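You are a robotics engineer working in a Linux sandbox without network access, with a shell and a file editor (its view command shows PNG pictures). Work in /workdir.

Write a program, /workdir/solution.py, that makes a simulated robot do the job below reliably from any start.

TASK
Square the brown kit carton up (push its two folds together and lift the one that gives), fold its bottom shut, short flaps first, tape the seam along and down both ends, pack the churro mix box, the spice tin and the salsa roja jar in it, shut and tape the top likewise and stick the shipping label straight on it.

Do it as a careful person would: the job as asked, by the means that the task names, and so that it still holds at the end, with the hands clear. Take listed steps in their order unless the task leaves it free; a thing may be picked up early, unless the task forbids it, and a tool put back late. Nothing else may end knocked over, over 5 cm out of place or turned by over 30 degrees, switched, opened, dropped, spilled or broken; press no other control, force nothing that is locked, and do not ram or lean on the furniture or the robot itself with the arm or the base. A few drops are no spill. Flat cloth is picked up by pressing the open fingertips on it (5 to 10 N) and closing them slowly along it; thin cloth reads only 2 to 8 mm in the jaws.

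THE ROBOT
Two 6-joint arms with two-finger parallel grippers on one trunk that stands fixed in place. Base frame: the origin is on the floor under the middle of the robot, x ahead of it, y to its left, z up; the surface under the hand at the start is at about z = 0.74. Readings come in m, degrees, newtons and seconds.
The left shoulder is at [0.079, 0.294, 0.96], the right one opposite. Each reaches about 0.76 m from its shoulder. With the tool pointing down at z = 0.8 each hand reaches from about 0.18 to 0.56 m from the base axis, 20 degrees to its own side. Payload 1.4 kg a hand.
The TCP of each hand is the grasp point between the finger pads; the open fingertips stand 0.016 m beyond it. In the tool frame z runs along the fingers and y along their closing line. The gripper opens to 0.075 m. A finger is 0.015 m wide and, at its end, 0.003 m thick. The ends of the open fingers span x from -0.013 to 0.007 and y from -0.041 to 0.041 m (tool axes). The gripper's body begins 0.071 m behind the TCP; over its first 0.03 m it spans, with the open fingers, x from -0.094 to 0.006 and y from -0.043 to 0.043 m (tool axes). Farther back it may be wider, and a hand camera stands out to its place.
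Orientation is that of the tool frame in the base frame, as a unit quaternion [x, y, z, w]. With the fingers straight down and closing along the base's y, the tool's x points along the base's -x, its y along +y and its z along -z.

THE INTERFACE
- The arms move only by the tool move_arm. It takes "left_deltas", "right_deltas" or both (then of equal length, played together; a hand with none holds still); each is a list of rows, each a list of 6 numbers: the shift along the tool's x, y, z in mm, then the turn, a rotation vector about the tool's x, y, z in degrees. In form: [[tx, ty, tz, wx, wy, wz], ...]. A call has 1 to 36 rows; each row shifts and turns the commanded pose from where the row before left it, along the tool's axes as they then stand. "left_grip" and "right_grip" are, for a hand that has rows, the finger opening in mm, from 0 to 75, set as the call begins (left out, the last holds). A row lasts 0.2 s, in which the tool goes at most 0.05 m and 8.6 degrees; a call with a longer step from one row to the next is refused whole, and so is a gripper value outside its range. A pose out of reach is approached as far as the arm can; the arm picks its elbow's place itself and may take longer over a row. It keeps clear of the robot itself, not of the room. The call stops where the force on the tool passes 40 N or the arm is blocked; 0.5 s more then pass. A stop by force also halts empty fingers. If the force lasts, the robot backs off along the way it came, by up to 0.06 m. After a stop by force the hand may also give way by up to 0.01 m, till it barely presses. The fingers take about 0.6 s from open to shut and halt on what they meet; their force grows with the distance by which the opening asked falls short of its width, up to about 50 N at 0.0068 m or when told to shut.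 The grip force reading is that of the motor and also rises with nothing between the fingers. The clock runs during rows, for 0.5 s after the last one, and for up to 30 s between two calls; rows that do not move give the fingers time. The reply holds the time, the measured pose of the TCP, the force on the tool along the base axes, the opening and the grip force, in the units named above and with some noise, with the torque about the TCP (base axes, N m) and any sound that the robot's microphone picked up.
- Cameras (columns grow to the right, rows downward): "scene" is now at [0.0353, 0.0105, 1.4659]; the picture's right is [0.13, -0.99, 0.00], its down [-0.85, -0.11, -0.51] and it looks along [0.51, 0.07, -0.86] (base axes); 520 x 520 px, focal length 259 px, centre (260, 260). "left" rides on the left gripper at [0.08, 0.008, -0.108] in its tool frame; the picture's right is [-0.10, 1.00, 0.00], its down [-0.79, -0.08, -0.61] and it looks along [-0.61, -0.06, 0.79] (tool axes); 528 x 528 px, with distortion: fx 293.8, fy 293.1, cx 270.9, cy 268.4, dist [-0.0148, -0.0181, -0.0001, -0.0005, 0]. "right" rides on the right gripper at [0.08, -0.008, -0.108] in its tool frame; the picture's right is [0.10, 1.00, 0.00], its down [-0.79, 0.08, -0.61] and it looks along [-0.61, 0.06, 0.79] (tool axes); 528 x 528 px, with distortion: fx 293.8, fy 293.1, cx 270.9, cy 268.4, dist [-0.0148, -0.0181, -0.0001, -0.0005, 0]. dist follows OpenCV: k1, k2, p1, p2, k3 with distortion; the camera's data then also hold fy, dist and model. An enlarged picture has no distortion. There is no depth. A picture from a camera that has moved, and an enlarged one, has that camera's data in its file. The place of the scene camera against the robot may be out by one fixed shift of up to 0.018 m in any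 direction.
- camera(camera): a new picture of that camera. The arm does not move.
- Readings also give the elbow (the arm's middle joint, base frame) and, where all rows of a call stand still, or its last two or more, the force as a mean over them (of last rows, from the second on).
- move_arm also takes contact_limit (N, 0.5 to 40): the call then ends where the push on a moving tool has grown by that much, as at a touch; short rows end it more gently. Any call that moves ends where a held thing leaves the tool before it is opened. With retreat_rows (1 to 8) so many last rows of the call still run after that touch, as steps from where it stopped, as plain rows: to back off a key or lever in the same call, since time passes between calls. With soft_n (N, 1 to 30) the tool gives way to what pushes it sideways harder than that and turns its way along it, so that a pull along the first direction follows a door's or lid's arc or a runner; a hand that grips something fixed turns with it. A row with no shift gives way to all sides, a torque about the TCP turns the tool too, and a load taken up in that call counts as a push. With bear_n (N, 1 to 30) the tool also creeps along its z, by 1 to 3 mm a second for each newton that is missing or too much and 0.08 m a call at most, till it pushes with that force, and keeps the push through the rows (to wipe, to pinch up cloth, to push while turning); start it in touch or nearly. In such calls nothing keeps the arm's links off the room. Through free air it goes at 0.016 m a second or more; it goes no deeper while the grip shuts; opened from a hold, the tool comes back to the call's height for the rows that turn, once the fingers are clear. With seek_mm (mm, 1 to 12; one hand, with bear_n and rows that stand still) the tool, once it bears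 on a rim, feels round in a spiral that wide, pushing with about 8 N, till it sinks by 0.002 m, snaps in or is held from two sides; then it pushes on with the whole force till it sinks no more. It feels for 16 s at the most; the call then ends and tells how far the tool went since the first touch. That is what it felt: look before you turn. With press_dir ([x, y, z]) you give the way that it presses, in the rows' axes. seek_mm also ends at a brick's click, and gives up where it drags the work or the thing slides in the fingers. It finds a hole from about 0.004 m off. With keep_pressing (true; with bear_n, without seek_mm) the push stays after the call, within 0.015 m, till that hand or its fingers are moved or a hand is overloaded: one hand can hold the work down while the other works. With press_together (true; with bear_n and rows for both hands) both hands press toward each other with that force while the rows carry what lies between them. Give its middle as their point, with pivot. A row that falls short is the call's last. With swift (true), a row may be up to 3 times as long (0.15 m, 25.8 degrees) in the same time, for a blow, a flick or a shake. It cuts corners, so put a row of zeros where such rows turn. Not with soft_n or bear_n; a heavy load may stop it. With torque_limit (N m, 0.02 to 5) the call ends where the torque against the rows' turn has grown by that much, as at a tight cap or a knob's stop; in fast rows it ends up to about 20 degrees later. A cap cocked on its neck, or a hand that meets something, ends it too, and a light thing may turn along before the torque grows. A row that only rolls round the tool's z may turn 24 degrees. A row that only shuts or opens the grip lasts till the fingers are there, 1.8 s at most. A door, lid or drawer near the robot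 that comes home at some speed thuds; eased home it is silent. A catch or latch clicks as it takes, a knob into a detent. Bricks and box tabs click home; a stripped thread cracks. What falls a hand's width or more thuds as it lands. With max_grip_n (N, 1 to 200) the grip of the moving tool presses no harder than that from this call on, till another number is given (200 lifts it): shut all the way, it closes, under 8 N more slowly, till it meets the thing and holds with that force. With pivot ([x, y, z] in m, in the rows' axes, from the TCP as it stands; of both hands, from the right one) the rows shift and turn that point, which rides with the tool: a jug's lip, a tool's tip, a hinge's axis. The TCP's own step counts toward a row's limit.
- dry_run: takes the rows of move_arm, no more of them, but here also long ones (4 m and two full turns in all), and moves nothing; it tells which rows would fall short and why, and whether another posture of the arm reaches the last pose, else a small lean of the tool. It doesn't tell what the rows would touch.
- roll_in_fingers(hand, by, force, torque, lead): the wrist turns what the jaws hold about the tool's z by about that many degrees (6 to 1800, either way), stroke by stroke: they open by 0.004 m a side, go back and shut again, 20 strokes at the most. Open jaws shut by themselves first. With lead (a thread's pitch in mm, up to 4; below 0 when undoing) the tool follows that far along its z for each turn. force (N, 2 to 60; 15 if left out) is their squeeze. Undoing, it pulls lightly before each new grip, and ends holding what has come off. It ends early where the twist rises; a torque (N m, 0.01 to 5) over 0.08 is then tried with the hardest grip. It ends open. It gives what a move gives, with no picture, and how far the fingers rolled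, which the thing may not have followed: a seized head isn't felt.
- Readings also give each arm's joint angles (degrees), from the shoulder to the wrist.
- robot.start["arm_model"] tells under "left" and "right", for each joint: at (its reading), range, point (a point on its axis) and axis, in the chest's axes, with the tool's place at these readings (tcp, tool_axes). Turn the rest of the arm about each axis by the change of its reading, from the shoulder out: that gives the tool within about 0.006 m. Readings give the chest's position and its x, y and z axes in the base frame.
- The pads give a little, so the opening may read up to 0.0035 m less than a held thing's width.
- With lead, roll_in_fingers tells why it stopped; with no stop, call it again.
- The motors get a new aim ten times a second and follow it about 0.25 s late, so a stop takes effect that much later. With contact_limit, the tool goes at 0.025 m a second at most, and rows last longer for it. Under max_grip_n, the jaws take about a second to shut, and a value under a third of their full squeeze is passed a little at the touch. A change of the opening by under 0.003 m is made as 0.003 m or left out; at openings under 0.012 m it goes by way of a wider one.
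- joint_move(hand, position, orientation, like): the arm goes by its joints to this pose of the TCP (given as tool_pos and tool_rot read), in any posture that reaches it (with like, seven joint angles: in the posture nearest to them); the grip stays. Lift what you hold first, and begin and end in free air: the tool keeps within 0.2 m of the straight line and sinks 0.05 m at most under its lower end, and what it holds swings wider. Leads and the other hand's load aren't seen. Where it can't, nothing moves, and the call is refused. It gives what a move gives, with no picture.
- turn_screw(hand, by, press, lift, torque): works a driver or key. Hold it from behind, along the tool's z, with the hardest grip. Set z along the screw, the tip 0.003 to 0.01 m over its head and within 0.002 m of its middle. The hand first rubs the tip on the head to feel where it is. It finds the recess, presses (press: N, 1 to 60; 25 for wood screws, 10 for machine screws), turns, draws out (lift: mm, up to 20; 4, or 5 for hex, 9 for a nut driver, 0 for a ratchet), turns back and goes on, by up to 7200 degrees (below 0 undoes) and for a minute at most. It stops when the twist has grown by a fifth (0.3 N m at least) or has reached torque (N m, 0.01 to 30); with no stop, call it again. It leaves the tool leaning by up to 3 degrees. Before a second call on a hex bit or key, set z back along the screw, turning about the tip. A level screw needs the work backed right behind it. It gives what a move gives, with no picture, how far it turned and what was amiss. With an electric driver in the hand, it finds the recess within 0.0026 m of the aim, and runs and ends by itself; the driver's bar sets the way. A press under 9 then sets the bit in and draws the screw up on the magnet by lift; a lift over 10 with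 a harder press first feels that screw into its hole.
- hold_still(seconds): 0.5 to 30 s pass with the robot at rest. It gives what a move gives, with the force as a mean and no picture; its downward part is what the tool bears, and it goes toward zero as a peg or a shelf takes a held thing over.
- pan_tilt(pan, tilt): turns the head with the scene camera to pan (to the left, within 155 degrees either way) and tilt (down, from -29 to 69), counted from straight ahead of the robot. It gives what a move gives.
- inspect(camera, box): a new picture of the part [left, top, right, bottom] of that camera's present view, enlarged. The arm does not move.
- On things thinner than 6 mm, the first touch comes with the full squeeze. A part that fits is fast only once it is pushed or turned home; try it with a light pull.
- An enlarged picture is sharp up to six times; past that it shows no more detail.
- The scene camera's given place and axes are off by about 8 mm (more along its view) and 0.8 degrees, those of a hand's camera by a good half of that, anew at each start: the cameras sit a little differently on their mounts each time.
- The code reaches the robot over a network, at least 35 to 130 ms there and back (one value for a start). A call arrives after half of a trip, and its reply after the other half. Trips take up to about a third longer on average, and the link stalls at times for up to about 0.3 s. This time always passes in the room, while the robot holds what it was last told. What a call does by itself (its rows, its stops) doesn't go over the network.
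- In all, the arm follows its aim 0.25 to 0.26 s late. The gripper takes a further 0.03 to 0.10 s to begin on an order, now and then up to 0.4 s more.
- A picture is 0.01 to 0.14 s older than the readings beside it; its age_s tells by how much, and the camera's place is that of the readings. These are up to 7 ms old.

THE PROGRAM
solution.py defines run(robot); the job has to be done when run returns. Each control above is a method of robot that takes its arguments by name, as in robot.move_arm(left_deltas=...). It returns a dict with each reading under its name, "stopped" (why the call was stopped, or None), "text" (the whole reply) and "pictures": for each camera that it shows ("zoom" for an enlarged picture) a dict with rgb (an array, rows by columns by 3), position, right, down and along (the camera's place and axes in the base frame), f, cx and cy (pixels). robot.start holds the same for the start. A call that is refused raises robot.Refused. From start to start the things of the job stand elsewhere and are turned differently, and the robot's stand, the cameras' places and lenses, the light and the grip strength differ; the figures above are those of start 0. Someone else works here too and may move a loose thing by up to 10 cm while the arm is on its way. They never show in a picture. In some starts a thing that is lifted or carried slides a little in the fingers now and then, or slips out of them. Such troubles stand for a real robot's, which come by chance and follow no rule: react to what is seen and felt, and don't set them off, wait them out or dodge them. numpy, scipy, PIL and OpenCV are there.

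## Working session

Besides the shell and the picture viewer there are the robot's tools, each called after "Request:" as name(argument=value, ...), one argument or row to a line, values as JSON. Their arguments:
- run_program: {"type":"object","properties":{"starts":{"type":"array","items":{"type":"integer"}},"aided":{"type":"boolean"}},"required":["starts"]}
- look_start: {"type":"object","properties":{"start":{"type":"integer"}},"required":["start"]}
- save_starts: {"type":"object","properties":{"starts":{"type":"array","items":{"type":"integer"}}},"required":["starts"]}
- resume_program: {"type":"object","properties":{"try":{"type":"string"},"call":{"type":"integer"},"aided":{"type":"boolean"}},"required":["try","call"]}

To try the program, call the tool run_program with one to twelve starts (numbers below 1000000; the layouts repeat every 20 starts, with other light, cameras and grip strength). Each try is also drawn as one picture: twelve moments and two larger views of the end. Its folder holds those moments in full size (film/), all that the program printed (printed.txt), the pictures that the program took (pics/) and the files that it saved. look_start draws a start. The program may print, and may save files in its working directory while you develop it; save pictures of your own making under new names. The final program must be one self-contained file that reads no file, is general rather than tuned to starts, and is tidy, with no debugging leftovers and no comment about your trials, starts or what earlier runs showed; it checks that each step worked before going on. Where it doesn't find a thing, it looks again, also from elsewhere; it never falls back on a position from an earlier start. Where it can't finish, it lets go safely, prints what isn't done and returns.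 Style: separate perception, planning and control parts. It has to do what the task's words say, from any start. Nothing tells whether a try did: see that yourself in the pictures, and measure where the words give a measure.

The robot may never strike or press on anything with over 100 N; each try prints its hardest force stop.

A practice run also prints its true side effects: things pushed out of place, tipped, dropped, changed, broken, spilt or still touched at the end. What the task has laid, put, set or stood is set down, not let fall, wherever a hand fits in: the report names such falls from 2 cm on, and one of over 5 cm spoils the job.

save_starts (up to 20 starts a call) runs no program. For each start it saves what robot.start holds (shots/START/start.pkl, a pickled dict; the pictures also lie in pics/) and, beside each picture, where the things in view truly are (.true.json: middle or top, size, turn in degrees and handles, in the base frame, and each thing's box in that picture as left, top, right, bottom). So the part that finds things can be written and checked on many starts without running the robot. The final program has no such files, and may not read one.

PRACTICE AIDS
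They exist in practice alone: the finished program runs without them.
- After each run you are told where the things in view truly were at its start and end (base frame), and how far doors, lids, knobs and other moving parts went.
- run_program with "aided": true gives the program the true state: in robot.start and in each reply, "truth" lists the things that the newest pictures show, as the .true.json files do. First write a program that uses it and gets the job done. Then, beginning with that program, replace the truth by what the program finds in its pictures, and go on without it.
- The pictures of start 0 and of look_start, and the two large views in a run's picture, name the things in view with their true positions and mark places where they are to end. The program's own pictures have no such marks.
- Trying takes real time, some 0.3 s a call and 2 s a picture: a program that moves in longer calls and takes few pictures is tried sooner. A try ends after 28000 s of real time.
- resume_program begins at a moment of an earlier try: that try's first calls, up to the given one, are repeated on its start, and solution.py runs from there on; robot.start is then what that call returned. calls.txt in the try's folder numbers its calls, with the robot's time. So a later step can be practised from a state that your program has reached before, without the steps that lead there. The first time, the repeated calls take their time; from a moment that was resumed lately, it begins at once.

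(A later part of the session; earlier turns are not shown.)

```bash
cd /workdir && cat src/80_job.py
```

```text
# ======================================================================================
# Control: the steps of the job
# ======================================================================================

def in_step(steps):
    """From a list of aims for both hands to a list for each hand."""
    return {hand: [step[hand] for step in steps] for hand in HANDS}


def outer_tip(T, push, width):
    """The fingertip that trails when the hand at this pose pushes that way."""
    return fingertip(width, -np.sign(T[:3, 1] @ push) * (width > 0))


def effort(goals, start, turning=1 / 300):
    """A cost for carrying a thing from its start to each goal."""
    turns = wrap(np.degrees(np.arctan2(goals[:, 1, 0], goals[:, 0, 0])) - azimuth(start[:3, 0]))
    return 2 * np.linalg.norm(goals[:, :3, 3] - start[:3, 3], axis=1) + turning * np.abs(turns)


class Job(Bench):
    def __init__(self, robot):
        super().__init__(robot)
        self.places = None
        self.creased = False  # whether the upper short flaps stay level

    def fixtures(self):
        return self.room.without("carton", GUN, *GOODS)

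    def weight(self):
        return CARTON_WEIGHT + sum(WEIGHTS[name] for name in self.packed)

    # ---- making room ----

    def parking(self, name, swept):
        """Places for one of the goods outside the swept part; best are those that will do until it is packed."""
        start, packing = self.poses[name], Carton(self.places.packing, ON_BOTTOM)
        goals = free_places(name, start[:2, 3], self.table, self.room.without(name, "table"), swept)
        costs = effort(goals, start) - 4 * goals[:, 1, 3] + 2 * (self.places.late.room(name, goals) < .012)
        best = np.argsort(costs)[:400]
        goals, costs = goals[best], costs[best]
        if len(goals):
            solids = self.room.without(name, "carton") + sheets(packing.faces())
            picks = packing_picks(name, goals, *plan_packing_grasps(packing, name, []), solids).max((1, 2))
            costs = costs - np.clip(picks, -.5, 1.2)
        return goals, costs

    def clear(self, swept):
        """Moves the goods out of the swept part of the table, in whichever order works, and the gun if need be."""
        failure = None
        for name in 2 * sorted(set(GOODS) - set(self.packed), key=lambda name: -self.poses[name][1, 3]):
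            if swept.room(name, self.poses[name]) < .004:
                try:
                    plan_transfer(name, self.poses[name], *self.parking(name, swept), self.room.without(name))
                except Failure as error:
                    failure = error
                    continue
                self.carry(name, lambda: self.parking(name, swept))
        if any(swept.room(name, self.poses[name]) < -.012 for name in set(GOODS) - set(self.packed)):
            raise failure or Failure("the goods are in the way")
        if swept.hits(GUN, self.poses[GUN]):
            self.move_gun(swept)

    def handiness(self, poses):
        """The merit of taking the gun with the grasp for taping, at each of these poses."""
        solids = self.room.without(GUN, "carton") + sheets(Carton(self.places.taping, ON_FLAPS).faces())
        return handling(RIGHT, poses, TAPING_GRASP[None], solids)[:, 0]

    def move_gun(self, swept):
        """Lays the gun clear of the swept part, and handy for taping if it can."""
        def choose():
            goals = free_places(GUN, self.poses[GUN][:2, 3], self.table, self.room.without(GUN, "table"), swept, .35)
            handy, room = self.handiness(goals), self.places.late.room(GUN, goals)
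            return goals, effort(goals, self.poses[GUN]) + 1.5 * (handy < .4) - np.clip(handy, -2, .8) / 2 - 15 * np.minimum(room, .02)

        self.carry(GUN, choose, [RIGHT])

    def stage_gun(self):
        for _ in range(2):
            if self.handiness(self.poses[GUN][None])[0] < .15:
                self.move_gun(Swept(cartons=[self.carton, Carton(self.places.taping, ON_FLAPS)]))

    def return_gun(self):
        """Lays the gun where it was taken from, by way of another place if no one grasp suits both."""
        def choose():
            shifts = np.array(list(itertools.product((-.012, 0, .012), (-.012, 0, .012), (-6, 0, 6))))
            goals = [resting(GUN, *(place_of(home) + shift)) for shift in shifts]
            stops = free_places(GUN, home[:2, 3], self.table, self.room.without(GUN, "table"), Swept(), .15)
            return np.array([*goals, *stops]), np.r_[np.abs(shifts) @ [15, 15, .03], 4 + 5 * effort(stops, home)]

        home = self.homes.get(GUN)
        for _ in range(4):
            if home is None or all(gap(self.poses[GUN] @ pose(point), home @ pose(point))[0] < .03 for point in (0 * X, ROLL)):
                return
            self.carry(GUN, choose, [RIGHT])
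        raise Failure("the tape gun is not back in its place")

    # ---- squaring ----

    def slide_flat(self, goal):
        """Draws the flat carton to the goal under the fingertips."""
        rig = self.rig
        strokes, width = planned(*plan_sliding(self.carton, goal, self.table, self.room.without("carton")), "reach the flat carton")
        self.rest(*set(HANDS) - set(strokes))
        rig.travel({hand: shifted(poses[0], .03 * Z) for hand, poses in strokes.items()}, dict.fromkeys(strokes, width))
        self.expect_carton()
        for hand, poses in strokes.items():
            force = 5 * (.4 * unit(poses[-1][:3, 3] - poses[0][:3, 3]) - Z)
            strokes[hand] = [poses[0], Aim(poses[0], -5 * Z), *(Aim(T, force) for T in poses[1:]), poses[-1], shifted(poses[-1], .03 * Z)]
        rig.stroke(strokes, speed=.08)
        self.note_carton(goal)
        self.rest(*strokes)
        self.see_carton()

    def square_up(self):
        """Makes room, brings the flat carton within reach of both hands and squares it."""
        if self.carton.corner > 76:
            return
        if self.places is None or self.carton.corner < 12 and self.carton.off(self.places.flat) > .03 < self.carton.off(self.places.squaring):
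            self.places = Places(self.carton.but(corner=FLAT), self.table, self.fixtures(), self.room.solids[GUN])
        places = self.places
        self.clear(places.early)
        for slides in range(4):
            (styles, score), = plan_squaring([self.carton.place], self.table, self.room.without("carton"))
            near = self.carton.off(places.squaring) < .025 + .01 * slides and abs(self.carton.place[2] - places.squaring[2]) < 4 + 2 * slides
            if score > places.squaring_score - .4 * (1 + slides) and near or self.carton.corner > 12 and score > 0:
                return self.square(styles)
            self.slide_flat(Carton(places.squaring, corner=FLAT))
        raise Failure("the flat carton does not come to its place")

    def break_open(self, styles):
        """Feels for the table beside both folds, pushes the carton against the left fingertip and lifts the right fold."""
        rig, carton = self.rig, self.carton
        floors = dict.fromkeys(HANDS, 0.)

        def on_floor(*steps):
            return in_step([{hand: Aim(shifted(aim.T, floors[hand] * Z), aim.force, aim.at) for hand, aim in step.items()} for step in steps])

        rig.travel({hand: aim.T for hand, aim in skidding(carton, styles, .014, .04).items()}, {LEFT: 0, RIGHT: SKID})
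        self.expect_carton()
        for _ in range(2):
            rig.stroke(on_floor(skidding(carton, styles, .014, 0, 0, 2.5)), speed=.08)
            floors = {hand: np.clip(floors[hand] - rig.lag(hand)[2], -.012, .012) for hand in HANDS}
        along = carton.ground[:3, 0]
        carton = carton.but(place=carton.place - (.014 + rig.lag(LEFT) @ along) * along)
        self.note_carton(carton)
        steps = [skidding(carton, styles, 0, 0, push, 2.5) for push in (0, 5, 8, 13)]
        for step, up, push in zip(steps[2:], (.04, .05), (8, 13)):
            step[RIGHT] = fold_aim(carton, RIGHT, styles[RIGHT], .257, up, (-push, 0))
        rig.stroke(on_floor(*steps), speed=.04)

    def square(self, styles):
        """Raises the right fold and bends the corners past square until they stay so."""
        rig = self.rig
        if self.carton.corner < 12:
            self.break_open(styles)
            carton = self.carton
        else:
            carton = self.carton
            rig.travel({hand: aim.T for hand, aim in raising(carton, styles, carton.corner, 0, .02).items()}, {LEFT: 0, RIGHT: SKID})
            rig.stroke(in_step([raising(carton, styles, carton.corner, 0)]), speed=.06)
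        rig.stroke(in_step([raising(carton, styles, max(corner, carton.corner), push) for corner, push in ((35, 13), (50, 9))]), speed=.06)
        if np.linalg.norm(np.subtract(*(apply(rig.tool(hand), FOLD_TIPS[hand]) for hand in HANDS))) > .35:
            raise Failure("the carton did not open")
        rig.stroke(in_step([raising(carton, styles, *step) for step in ((70, 5), (90, 3), (112, 3), (130, 3))]), speed=.08)
        rig.pause(5)
        steps = [raising(carton, styles, corner, 0, .018) for corner in (115, 95, 70)]
        self.note_carton(Carton(carton.place))
        rig.stroke(in_step(steps + [{hand: backed(aim.T, .04) for hand, aim in steps[-1].items()}]), speed=.15)
        self.see_carton(*self.other_states())
        if self.carton.corner <= 76:
            raise Failure("the carton does not stay square")

    # ---- turning ----

    def turn(self, goal, angle):
        """Takes the carton by its ends, rolls it about its length and sets it down at the goal."""
        rig, start = self.rig, self.carton
        poses, lengthwise, width = planned(*plan_turning(start, goal, angle, self.room.without("carton")), "turn the carton")
        squeeze = SQUEEZE + len(self.packed)

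        def aims(k, off=0., push=0., lift=0.):
            return {hand: Aim(shifted(poses[hand][k], -SIDE[hand] * off * lengthwise[k]), SIDE[hand] * push * lengthwise[k] + lift * Z)
                    for hand in HANDS}

        rig.travel({hand: aim.T for hand, aim in aims(0, .025).items()}, {LEFT: width, RIGHT: 0})
        self.expect_carton()
        rig.stroke(in_step([aims(0), aims(0, 0, squeeze)]), speed=.06)
        if abs((rig.lag(LEFT) - rig.lag(RIGHT)) @ lengthwise[0]) > .022:
            raise Failure("the hands did not meet the carton's ends")
        rig.stroke(in_step([aims(k, 0, squeeze, self.weight() / 2) for k in range(1, len(lengthwise) - 1)] + [aims(-1, 0, squeeze)]), speed=.1)
        self.note_carton(goal)
        rig.stroke(in_step([aims(-1), aims(-1, .03)]), speed=.08)
        if not self.see_carton(*[start.but(place=goal.place)] * bool(angle)) or self.carton.stance != goal.stance:
            raise Failure("the carton did not turn")

    def lead(self, goal, plan, force):
        """Takes the carton by a flap and leads it to the goal, with a force for its weight or friction."""
        rig, start = self.rig, self.carton
        hand, (*poses, entry, exit) = planned(*plan, "take the carton by a flap")
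        self.rest(OTHER[hand])
        rig.travel({hand: entry}, {hand: LEADING_GAP})
        self.expect_carton()
        rig.stroke({hand: poses[:1]})
        rig.grip({hand: 0}, max_grip_n=200)
        rig.stroke({hand: [*(Aim(T, force) for T in poses[1:-1]), poses[-1]]}, speed=.1)
        self.note_carton(goal)
        rig.grip({hand: LEADING_GAP})
        rig.stroke({hand: [exit]}, speed=.2)
        if not self.see_carton(*[start.but(place=goal.place)] * (start.stance != goal.stance)) or self.carton.stance != goal.stance:
            raise Failure("the carton did not follow the hand")

    def shift(self, place, within=.02):
        """Slides the carton to a place, by a flap or else between both hands."""
        for tries in range(3):
            if self.carton.off(place) > within + .008 * tries:
                goal = self.carton.but(place=place)
                plan = plan_leading(self.carton, goal, self.room.without("carton"))
                if plan[1] > -9 or self.carton.loose:
                    self.lead(goal, plan, self.weight() / 2 * unit(goal.T[:3, 3] - self.carton.T[:3, 3]))
                else:
                    self.turn(goal, 0)

    def roll_up(self, handy):
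        """Stands the lying carton on its far end, after sliding it to the handy place if need be."""
        solids = self.room.without("carton")
        if self.places.upright(self.carton, solids)[1] < 0:
            self.shift(handy, .012)
        goal = self.places.upright(self.carton, solids)[0]
        self.lead(goal, plan_standing(self.carton, goal, solids), self.weight() * Z)

    def stand_up(self):
        """Stands the squared carton bottom up."""
        if self.carton.stance == LYING:
            self.square_up()
            self.roll_up(self.places.squaring + DRIFT)

    def turn_over(self):
        """Stands the carton on its taped bottom, in two quarter turns."""
        lying = Carton(self.places.turning, short=90, long=90)
        if self.carton.stance == ON_FLAPS:
            self.clear(self.places.turning_over_sweep(self.fixtures(), self.room.solids[GUN]))
            if plan_turning(self.carton, lying, -90, self.room.without("carton"))[1] < .1:
                self.shift(lying.place, .012)
            self.turn(lying, -90)
        if self.carton.stance == LYING:
            self.roll_up(lying.place)

    # ---- folding and taping ----

    def fold(self, hand, poses, pushes, force, backing, widths):
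        """Folds a flap under the outer finger with the force that it takes; `backing` aims the other hand against that."""
        rig, before, drift = self.rig, [(0, 0.)], 0 * Z
        for k in range(1, len(poses)):
            steps = before + [(k, force)]
            tips = [outer_tip(poses[0], pushes[0], widths[n]) for n, _ in steps]
            rig.stroke({hand: [Aim(shifted(poses[n], drift), f * (pushes[n] - .15 * Z), tip) for (n, f), tip in zip(steps, tips)],
                        OTHER[hand]: [backing(-f * pushes[n] * [1, 1, 0]) for n, f in steps]}, speed=.1, openings={hand: widths[k]})
            if rig.lag(hand) @ pushes[k] > .028:
                raise Failure("a flap does not give")
            force, before = np.clip(force + .8 * rig.lacking(hand, pushes[k]), 3, 9.5), []
            drift = -(rig.lag(OTHER[hand]) @ unit(pushes[0] * [1, 1, 0])) * unit(pushes[0] * [1, 1, 0])
        return force

    def crease_short_flaps(self):
        """Folds the right short flap most of the way while the left hand backs the carton, then the left one."""
        rig, widths = self.rig, np.full(5, FOLDING_GAP)
        poses, pushes = planned(*plan_creasing(self.carton, self.room.without("carton")), "fold the short flaps")
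        tips = {hand: outer_tip(poses[hand][0], pushes[hand][0], FOLDING_GAP) for hand in HANDS}
        rig.travel({hand: poses[hand][-2] for hand in HANDS}, dict.fromkeys(HANDS, FOLDING_GAP))
        self.expect_carton()
        rig.stroke({LEFT: poses[LEFT][:1], RIGHT: poses[RIGHT][2:3]})
        self.note_carton(self.carton.but(short=CREASED))
        force = self.fold(RIGHT, poses[RIGHT][3:7], pushes[RIGHT][3:7], 4.5, lambda level: Aim(poses[LEFT][1], level, tips[LEFT]), widths)

        def holding(level):
            return Aim(poses[RIGHT][6], level + max(.9 * force - level @ pushes[RIGHT][6], 0) / pushes[RIGHT][6][2] * Z, tips[RIGHT])

        rig.stroke({LEFT: poses[LEFT][:3][[1, 0, 2]], RIGHT: [holding(0 * Z)]})
        force = (force + self.fold(LEFT, poses[LEFT][3:7], pushes[LEFT][3:7], force, holding, widths)) / 2
        rig.stroke({hand: [Aim(poses[hand][7], force * pushes[hand][7], tips[hand])] for hand in HANDS}, speed=.1, wait=1)
        rig.stroke({hand: poses[hand][[6, 5, 4, -1]] for hand in HANDS}, speed=.15)
        if not self.see_carton() or abs(self.carton.corner - 90) > 12:
            raise Failure("the carton went askew under its short flaps")

    def overbend_short_flaps(self, deepest):
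        """Bends both short flaps far past level, since they spring back by two fifths."""
        rig = self.rig
        poses, pushes = planned(*plan_overbending(self.carton, deepest, self.room.without("carton")), "fold the short flaps")
        rig.travel({hand: poses[hand][0] for hand in HANDS}, dict.fromkeys(HANDS, 0))
        self.expect_carton()
        rig.stroke({hand: [poses[hand][1], Aim(poses[hand][2], 1.5 * pushes[hand][2])] for hand in HANDS}, speed=.1)
        self.note_carton(self.carton.but(short=60))
        forces = np.full(2, 4.5)
        for k in (3, 4, 5, 6, 6):
            rig.stroke({hand: [Aim(poses[hand][k], force * pushes[hand][k])] for hand, force in zip(HANDS, forces)}, speed=.1)
            forces = np.clip(forces + [.8 * rig.lacking(hand, pushes[hand][k]) for hand in HANDS], 2, 9)
            forces = np.clip(forces, forces.mean() - .6, forces.mean() + .6)
        rig.pause(8)
        rig.stroke({hand: [*poses[hand][[5, 4, 3, 2, 1]], shifted(poses[hand][1], .04 * Z)] for hand in HANDS}, speed=.15)
        self.note_carton(self.carton.but(short=88))
        self.see_carton(self.carton.but(short=60))

    def fold_short_flaps(self):
        def score(place):
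            carton, solids = self.carton.but(place=place), self.room.without("carton")
            return min(plan_creasing(carton, solids)[1], plan_overbending(carton, deepest, solids)[1])

        deepest = 148 if self.packed else 152
        if score(self.carton.place) < -.3:
            self.shift(max(self.places.folding, key=score))
        if self.carton.short.min() < 15:
            self.crease_short_flaps()
        self.overbend_short_flaps(deepest)
        self.creased = self.carton.short.min() > 80
        if not self.creased:
            raise Failure("the short flaps do not stay down")

    def crease_far_flap(self):
        rig = self.rig
        grip, poses, pushes = planned(*plan_far_flap(self.carton, self.room.without("carton")), "fold the far long flap")
        rig.travel({LEFT: shifted(grip, .055 * Z), RIGHT: poses[0]}, {LEFT: NEAR_FLAP[0, 2], RIGHT: 0})
        self.expect_carton()
        rig.stroke({LEFT: [grip]})
        rig.grip({LEFT: .001}, max_grip_n=200)
        self.creased = False
        self.fold(RIGHT, poses[1:], pushes[1:], 6.5, lambda level: Aim(grip, level - 5 * Z), np.zeros(len(poses)))
        self.creased = True
        rig.stroke({LEFT: [grip], RIGHT: [Aim(poses[-1], -14 * Z)]}, wait=1)
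        rig.stroke({RIGHT: [*poses[[5, 4, 3]], shifted(poses[2], .02 * Z)]}, speed=.15)
        rig.grip({LEFT: NEAR_FLAP[0, 2]})
        rig.stroke({LEFT: [shifted(grip, .055 * Z)]}, speed=.15)
        self.note_carton(self.carton.but(long=(48, self.carton.long[1])))
        self.see_carton(self.carton.but(long=(15, self.carton.long[1])))

    def shut_long_flaps(self):
        """Creases the far long flap, then shuts both; the left hand stays on them."""
        rig = self.rig
        if self.carton.long[0] < 35:
            self.crease_far_flap()
        poses, pushes, (back, near, above) = planned(*plan_near_flap(self.carton, self.room.without("carton")), "shut the long flaps")
        first = int(self.carton.long[1] > 25) * 2
        rig.travel({LEFT: shifted(poses[first], .05 * Z), RIGHT: above}, {LEFT: NEAR_FLAP[0, 2], RIGHT: 0})
        self.expect_carton()
        rig.stroke({LEFT: [poses[first]], RIGHT: [near, back]})
        pushes[:3] -= .25 * Z
        self.fold(LEFT, poses[first + 1:-1], pushes[first + 1:-1], 6.5 - 2 * first, lambda level: Aim(back, level), NEAR_FLAP[first + 1:, 2])
        rig.stroke({LEFT: [Aim(poses[-1], -19 * Z)], RIGHT: [near]}, speed=.1, openings={LEFT: NEAR_FLAP[-1, 2]})
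        rig.stroke({RIGHT: [above]}, speed=.15)
        self.note_carton(self.carton.but(short=90, long=90))
        if abs(rig.lag(LEFT)[2]) > .012:
            raise Failure("the long flaps do not lie flat")

    def take_gun(self):
        for _ in range(3):
            self.stage_gun()
            try:
                if self.take(RIGHT, GUN, TAPING_GRASP):
                    return
            except Stopped:
                self.rig.loads[RIGHT] = None
            self.find(GUN)
        raise Failure("the tape gun could not be picked up")

    def tape(self):
        """Runs one strip up the right wall, along the seam and down the left wall, and cuts it; true if it took."""
        rig = self.rig
        self.see_carton(self.carton.but(long=(50, 0)), self.carton.but(long=(90, 0)))
        if self.carton.long.min() < 75:
            raise Failure("the long flaps are not shut")
        roller, brink = Roller(rig, self.carton), END + BEND + .012
        rig.travel({RIGHT: roller.aim(-TAIL, FIRST_WALL, .035).T})
        for _ in range(3):
            roller.sight()
            roller.glide((-TAIL, FIRST_WALL, .012))
            if roller.stick(-TAIL, -brink, FIRST_WALL):
                break
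            roller.glide((-brink, FIRST_WALL, .02), (-TAIL, FIRST_WALL, .035))
        else:
            raise Failure("the tape did not take on the right wall")
        roller.glide((-brink, FIRST_WALL), (-END - BEND, 110, .008), (-END - BEND / 2, 106, .012), (-END + .016, 100, .012))
        roller.bear(-END + .016, 100, rolling=False)
        roller.bear(-.065, 95)
        roller.bear(-.02, 92)
        self.lift_left()
        ran = [roller.bear(along, elevation) for along, elevation in ((.02, 68), (.06, 40), (END - .014, LAST_WALL))]
        roller.glide((END - .014, LAST_WALL), (END + BEND / 2, LAST_WALL, .012), (brink, LAST_WALL, .012))
        hold = planned(*plan_taping(self.carton, self.room.without("carton")), "hold the carton against the roller")
        rig.travel({LEFT: shifted(hold, .03 * Z)}, {LEFT: 0})
        rig.stroke({LEFT: [hold, Aim(hold, -16 * Z)]})
        stuck = roller.stick(brink, TAIL, LAST_WALL)
        roller.glide((TAIL, LAST_WALL), (TAIL + .01, LAST_WALL, .008))
        self.lift_left()
        roller.glide((TAIL + .015, 40, .008), (TAIL + .015, 65, .02), (TAIL + .015, 65, .05))
        return any(ran) and stuck

    def lift_left(self):
        hold = self.rig.aims[LEFT].T
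        self.rig.stroke({LEFT: [hold, shifted(hold, .04 * Z)]}, speed=.15)
        self.rest(LEFT)

    def seal(self):
        """Folds the upper end shut, short flaps first, and tapes it."""
        self.stage_gun()
        if not self.creased:
            self.fold_short_flaps()
        self.shift(self.places.taping, .025)
        self.shut_long_flaps()
        self.take_gun()
        taped = self.tape()
        self.put(RIGHT, self.poses[GUN])
        self.see_carton(self.carton.but(long=50))
        if not taped or self.carton.long.min() < 80:
            raise Failure("the tape does not hold the flaps")
        self.creased = False

    # ---- packing and labelling ----

    def pick_for_packing(self, name, beside):
        """Picks one of the goods up with a grasp that leaves room in the carton, after laying it handier if need be."""
        grips, rooms = plan_packing_grasps(self.carton, name, beside)

        def handier():
            goals = free_places(name, self.poses[name][:2, 3], self.table, self.room.without(name, "table"), Swept(cartons=[self.carton]))
            goals = goals[np.argsort(effort(goals, self.poses[name]) - 4 * goals[:, 1, 3])[:600]]
            picks = packing_picks(name, goals, grips, rooms, self.room.without(name)).max((1, 2))
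            return goals[picks > -9], effort(goals[picks > -9], self.poses[name]) - picks[picks > -9]

        for _ in range(4):
            scores = packing_picks(name, self.poses[name][None], grips, rooms, self.room.without(name))[0]
            side, k = np.unravel_index(scores.argmax(), scores.shape)
            if scores.max() <= -9:
                self.carry(name, handier)
            elif self.take(LEFT, name, symmetries(name)[side] @ grips[k]):
                self.rig.loads[LEFT].T = self.rig.loads[LEFT].T @ symmetries(name)[side]
                return grips[k]
            else:
                self.find(name)
        raise Failure(f"the {name} could not be picked up")

    def pack(self, name):
        """Sets one of the goods down on the carton's floor."""
        rig = self.rig
        if name in self.packed:
            return
        if self.carton.off(self.places.packing) > .05 or roominess(self.carton) < roominess(self.carton.but(place=self.places.packing)) - .002:
            self.shift(self.places.packing, .012)
        self.rest(RIGHT)
        beside = [s for other, T in self.packed.items() for s in thing_solids(other, self.carton.ground @ T)]
        grip = self.pick_for_packing(name, beside)
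        self.see_carton()
        way = plan_packing_way(self.carton, name, grip, beside)
        rig.travel({LEFT: way[-1]})
        self.expect_carton()
        for level, legs in ((5, way[5:4:-1]), (2, way[4:1:-1]), (0, way[1::-1])):
            rig.stroke({LEFT: legs}, speed=.09)
            if level == 2:
                rig.settle(LEFT)
            if rig.lag(LEFT)[2] < -.018:
                rig.stroke({LEFT: way[level + 1:]})
                raise Failure(f"the {name} does not go down into the carton")
        if not rig.holds(LEFT):
            raise Failure(f"the {name} has slipped out of the fingers")
        self.packed[name] = resting_in(name, inv(self.carton.ground) @ rig.tool(LEFT) @ rig.loads[LEFT].T)
        rig.loads[LEFT] = None
        rig.grip({LEFT: gripped_width(name) + .012}, max_grip_n=200)
        rig.stroke({LEFT: way[1:]}, speed=.15)

    def stick_label(self):
        """Takes the label by its overhang, lays it along the seam and presses it on."""
        rig = self.rig

        def plan(carton):
            return plan_label(self.poses[LABEL], carton, self.room.without(LABEL, "carton"))

        if plan(self.carton)[1] < .35:
            self.shift(max(self.places.labelling, key=lambda place: plan(self.carton.but(place=place))[1]))
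        self.rest(RIGHT)
        if not self.confirm(LABEL, [rig.view("scene", apply(self.poses[LABEL], CORNERS * .11))], self.poses[LABEL]):
            self.find(LABEL)
        pinch, held, spot, laying, taps = planned(*plan(self.carton), "stick the label on")
        rig.travel({LEFT: backed(self.poses[LABEL] @ pinch, .045)}, {LEFT: PINCH_GAP})
        pinch = self.poses[LABEL] @ pinch
        rig.settle(LEFT)
        rig.stroke({LEFT: [pinch]}, speed=.08)
        rig.grip({LEFT: 0}, wait=.6)
        del self.room.solids[LABEL]
        rig.stroke({LEFT: [shifted(pinch, .015 * Z), shifted(pinch, .07 * Z)]}, speed=.06)
        rig.loads[LEFT] = Load(LABEL, held)
        rig.travel({LEFT: laying[0]})
        rig.stroke({LEFT: laying[1:]}, speed=.05)
        rig.loads[LEFT] = None
        rig.travel({RIGHT: shifted(taps[0], .03 * Z)}, {RIGHT: .04})
        rig.stroke({RIGHT: [taps[0], Aim(taps[0], -TAPPING * Z)]}, speed=.08)
        rig.grip({LEFT: .008})
        away = shifted(laying[-1], -.03 * spot[:3, 1])
        rig.stroke({LEFT: [away, shifted(away, .04 * Z)]}, speed=.05)
        self.rest(LEFT)
        for width in (.056, .016):
            rig.stroke({RIGHT: [shifted(rig.aims[RIGHT].T, .012 * Z)]}, openings={RIGHT: width})
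            rig.stroke({RIGHT: [aim for T in taps for aim in (shifted(T, .01 * Z), T, Aim(T, -TAPPING * Z), Aim(T, -TAPPING * Z), shifted(T, .01 * Z))]})
            taps = taps[::-1]
        rig.stroke({RIGHT: [shifted(taps[0], .05 * Z)]})

    # ---- the whole job ----

    def other_states(self):
        """What else the carton may look like after a step that went amiss."""
        carton = self.carton
        if carton.stance == LYING and carton.loose:
            return [carton.but(corner=corner) for corner in (FLAT, 25, 45, 65, 90)] + [Carton(carton.place, ON_FLAPS)]
        if carton.stance == LYING:
            return [Carton(carton.place, ON_BOTTOM), Carton(carton.place, ON_FLAPS, short=90, long=90)]
        states = [carton.but(short=short, long=long) for short, long in ((0, 0), (CREASED, 0), (60, 0), (90, 0), (90, (50, 0)), (90, 50), (90, 90))]
        if carton.loose:
            return states + [Carton(carton.place, corner=corner) for corner in (60, 90) if carton.short.max() < 20]
        return states + [Carton(carton.place, short=90, long=90)] * (not self.packed)

    def recover(self):
        self.let_go()
        if self.places:
            self.see_carton(*self.other_states())
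        for name in sorted(self.lost):
            self.find(name)

    def attempt(self, step, *arguments):
        """Does a step, with a fresh look and a new beginning where it fails."""
        for left in (3, 2, 1, 0):
            try:
                if left < 3:
                    self.recover()
                return step(*arguments)
            except Failure:
                if not left:
                    raise

    def steps(self):
        return [("finding the things", self.survey), ("squaring the carton", self.square_up),
                ("standing it bottom up", self.stand_up), ("shutting and taping its bottom", self.seal),
                ("turning it over", self.turn_over), *((f"packing the {name}", self.pack, name) for name in GOODS),
                ("shutting and taping its top", self.seal), ("sticking the label on", self.stick_label),
                ("putting the tape gun back", self.return_gun)]
```

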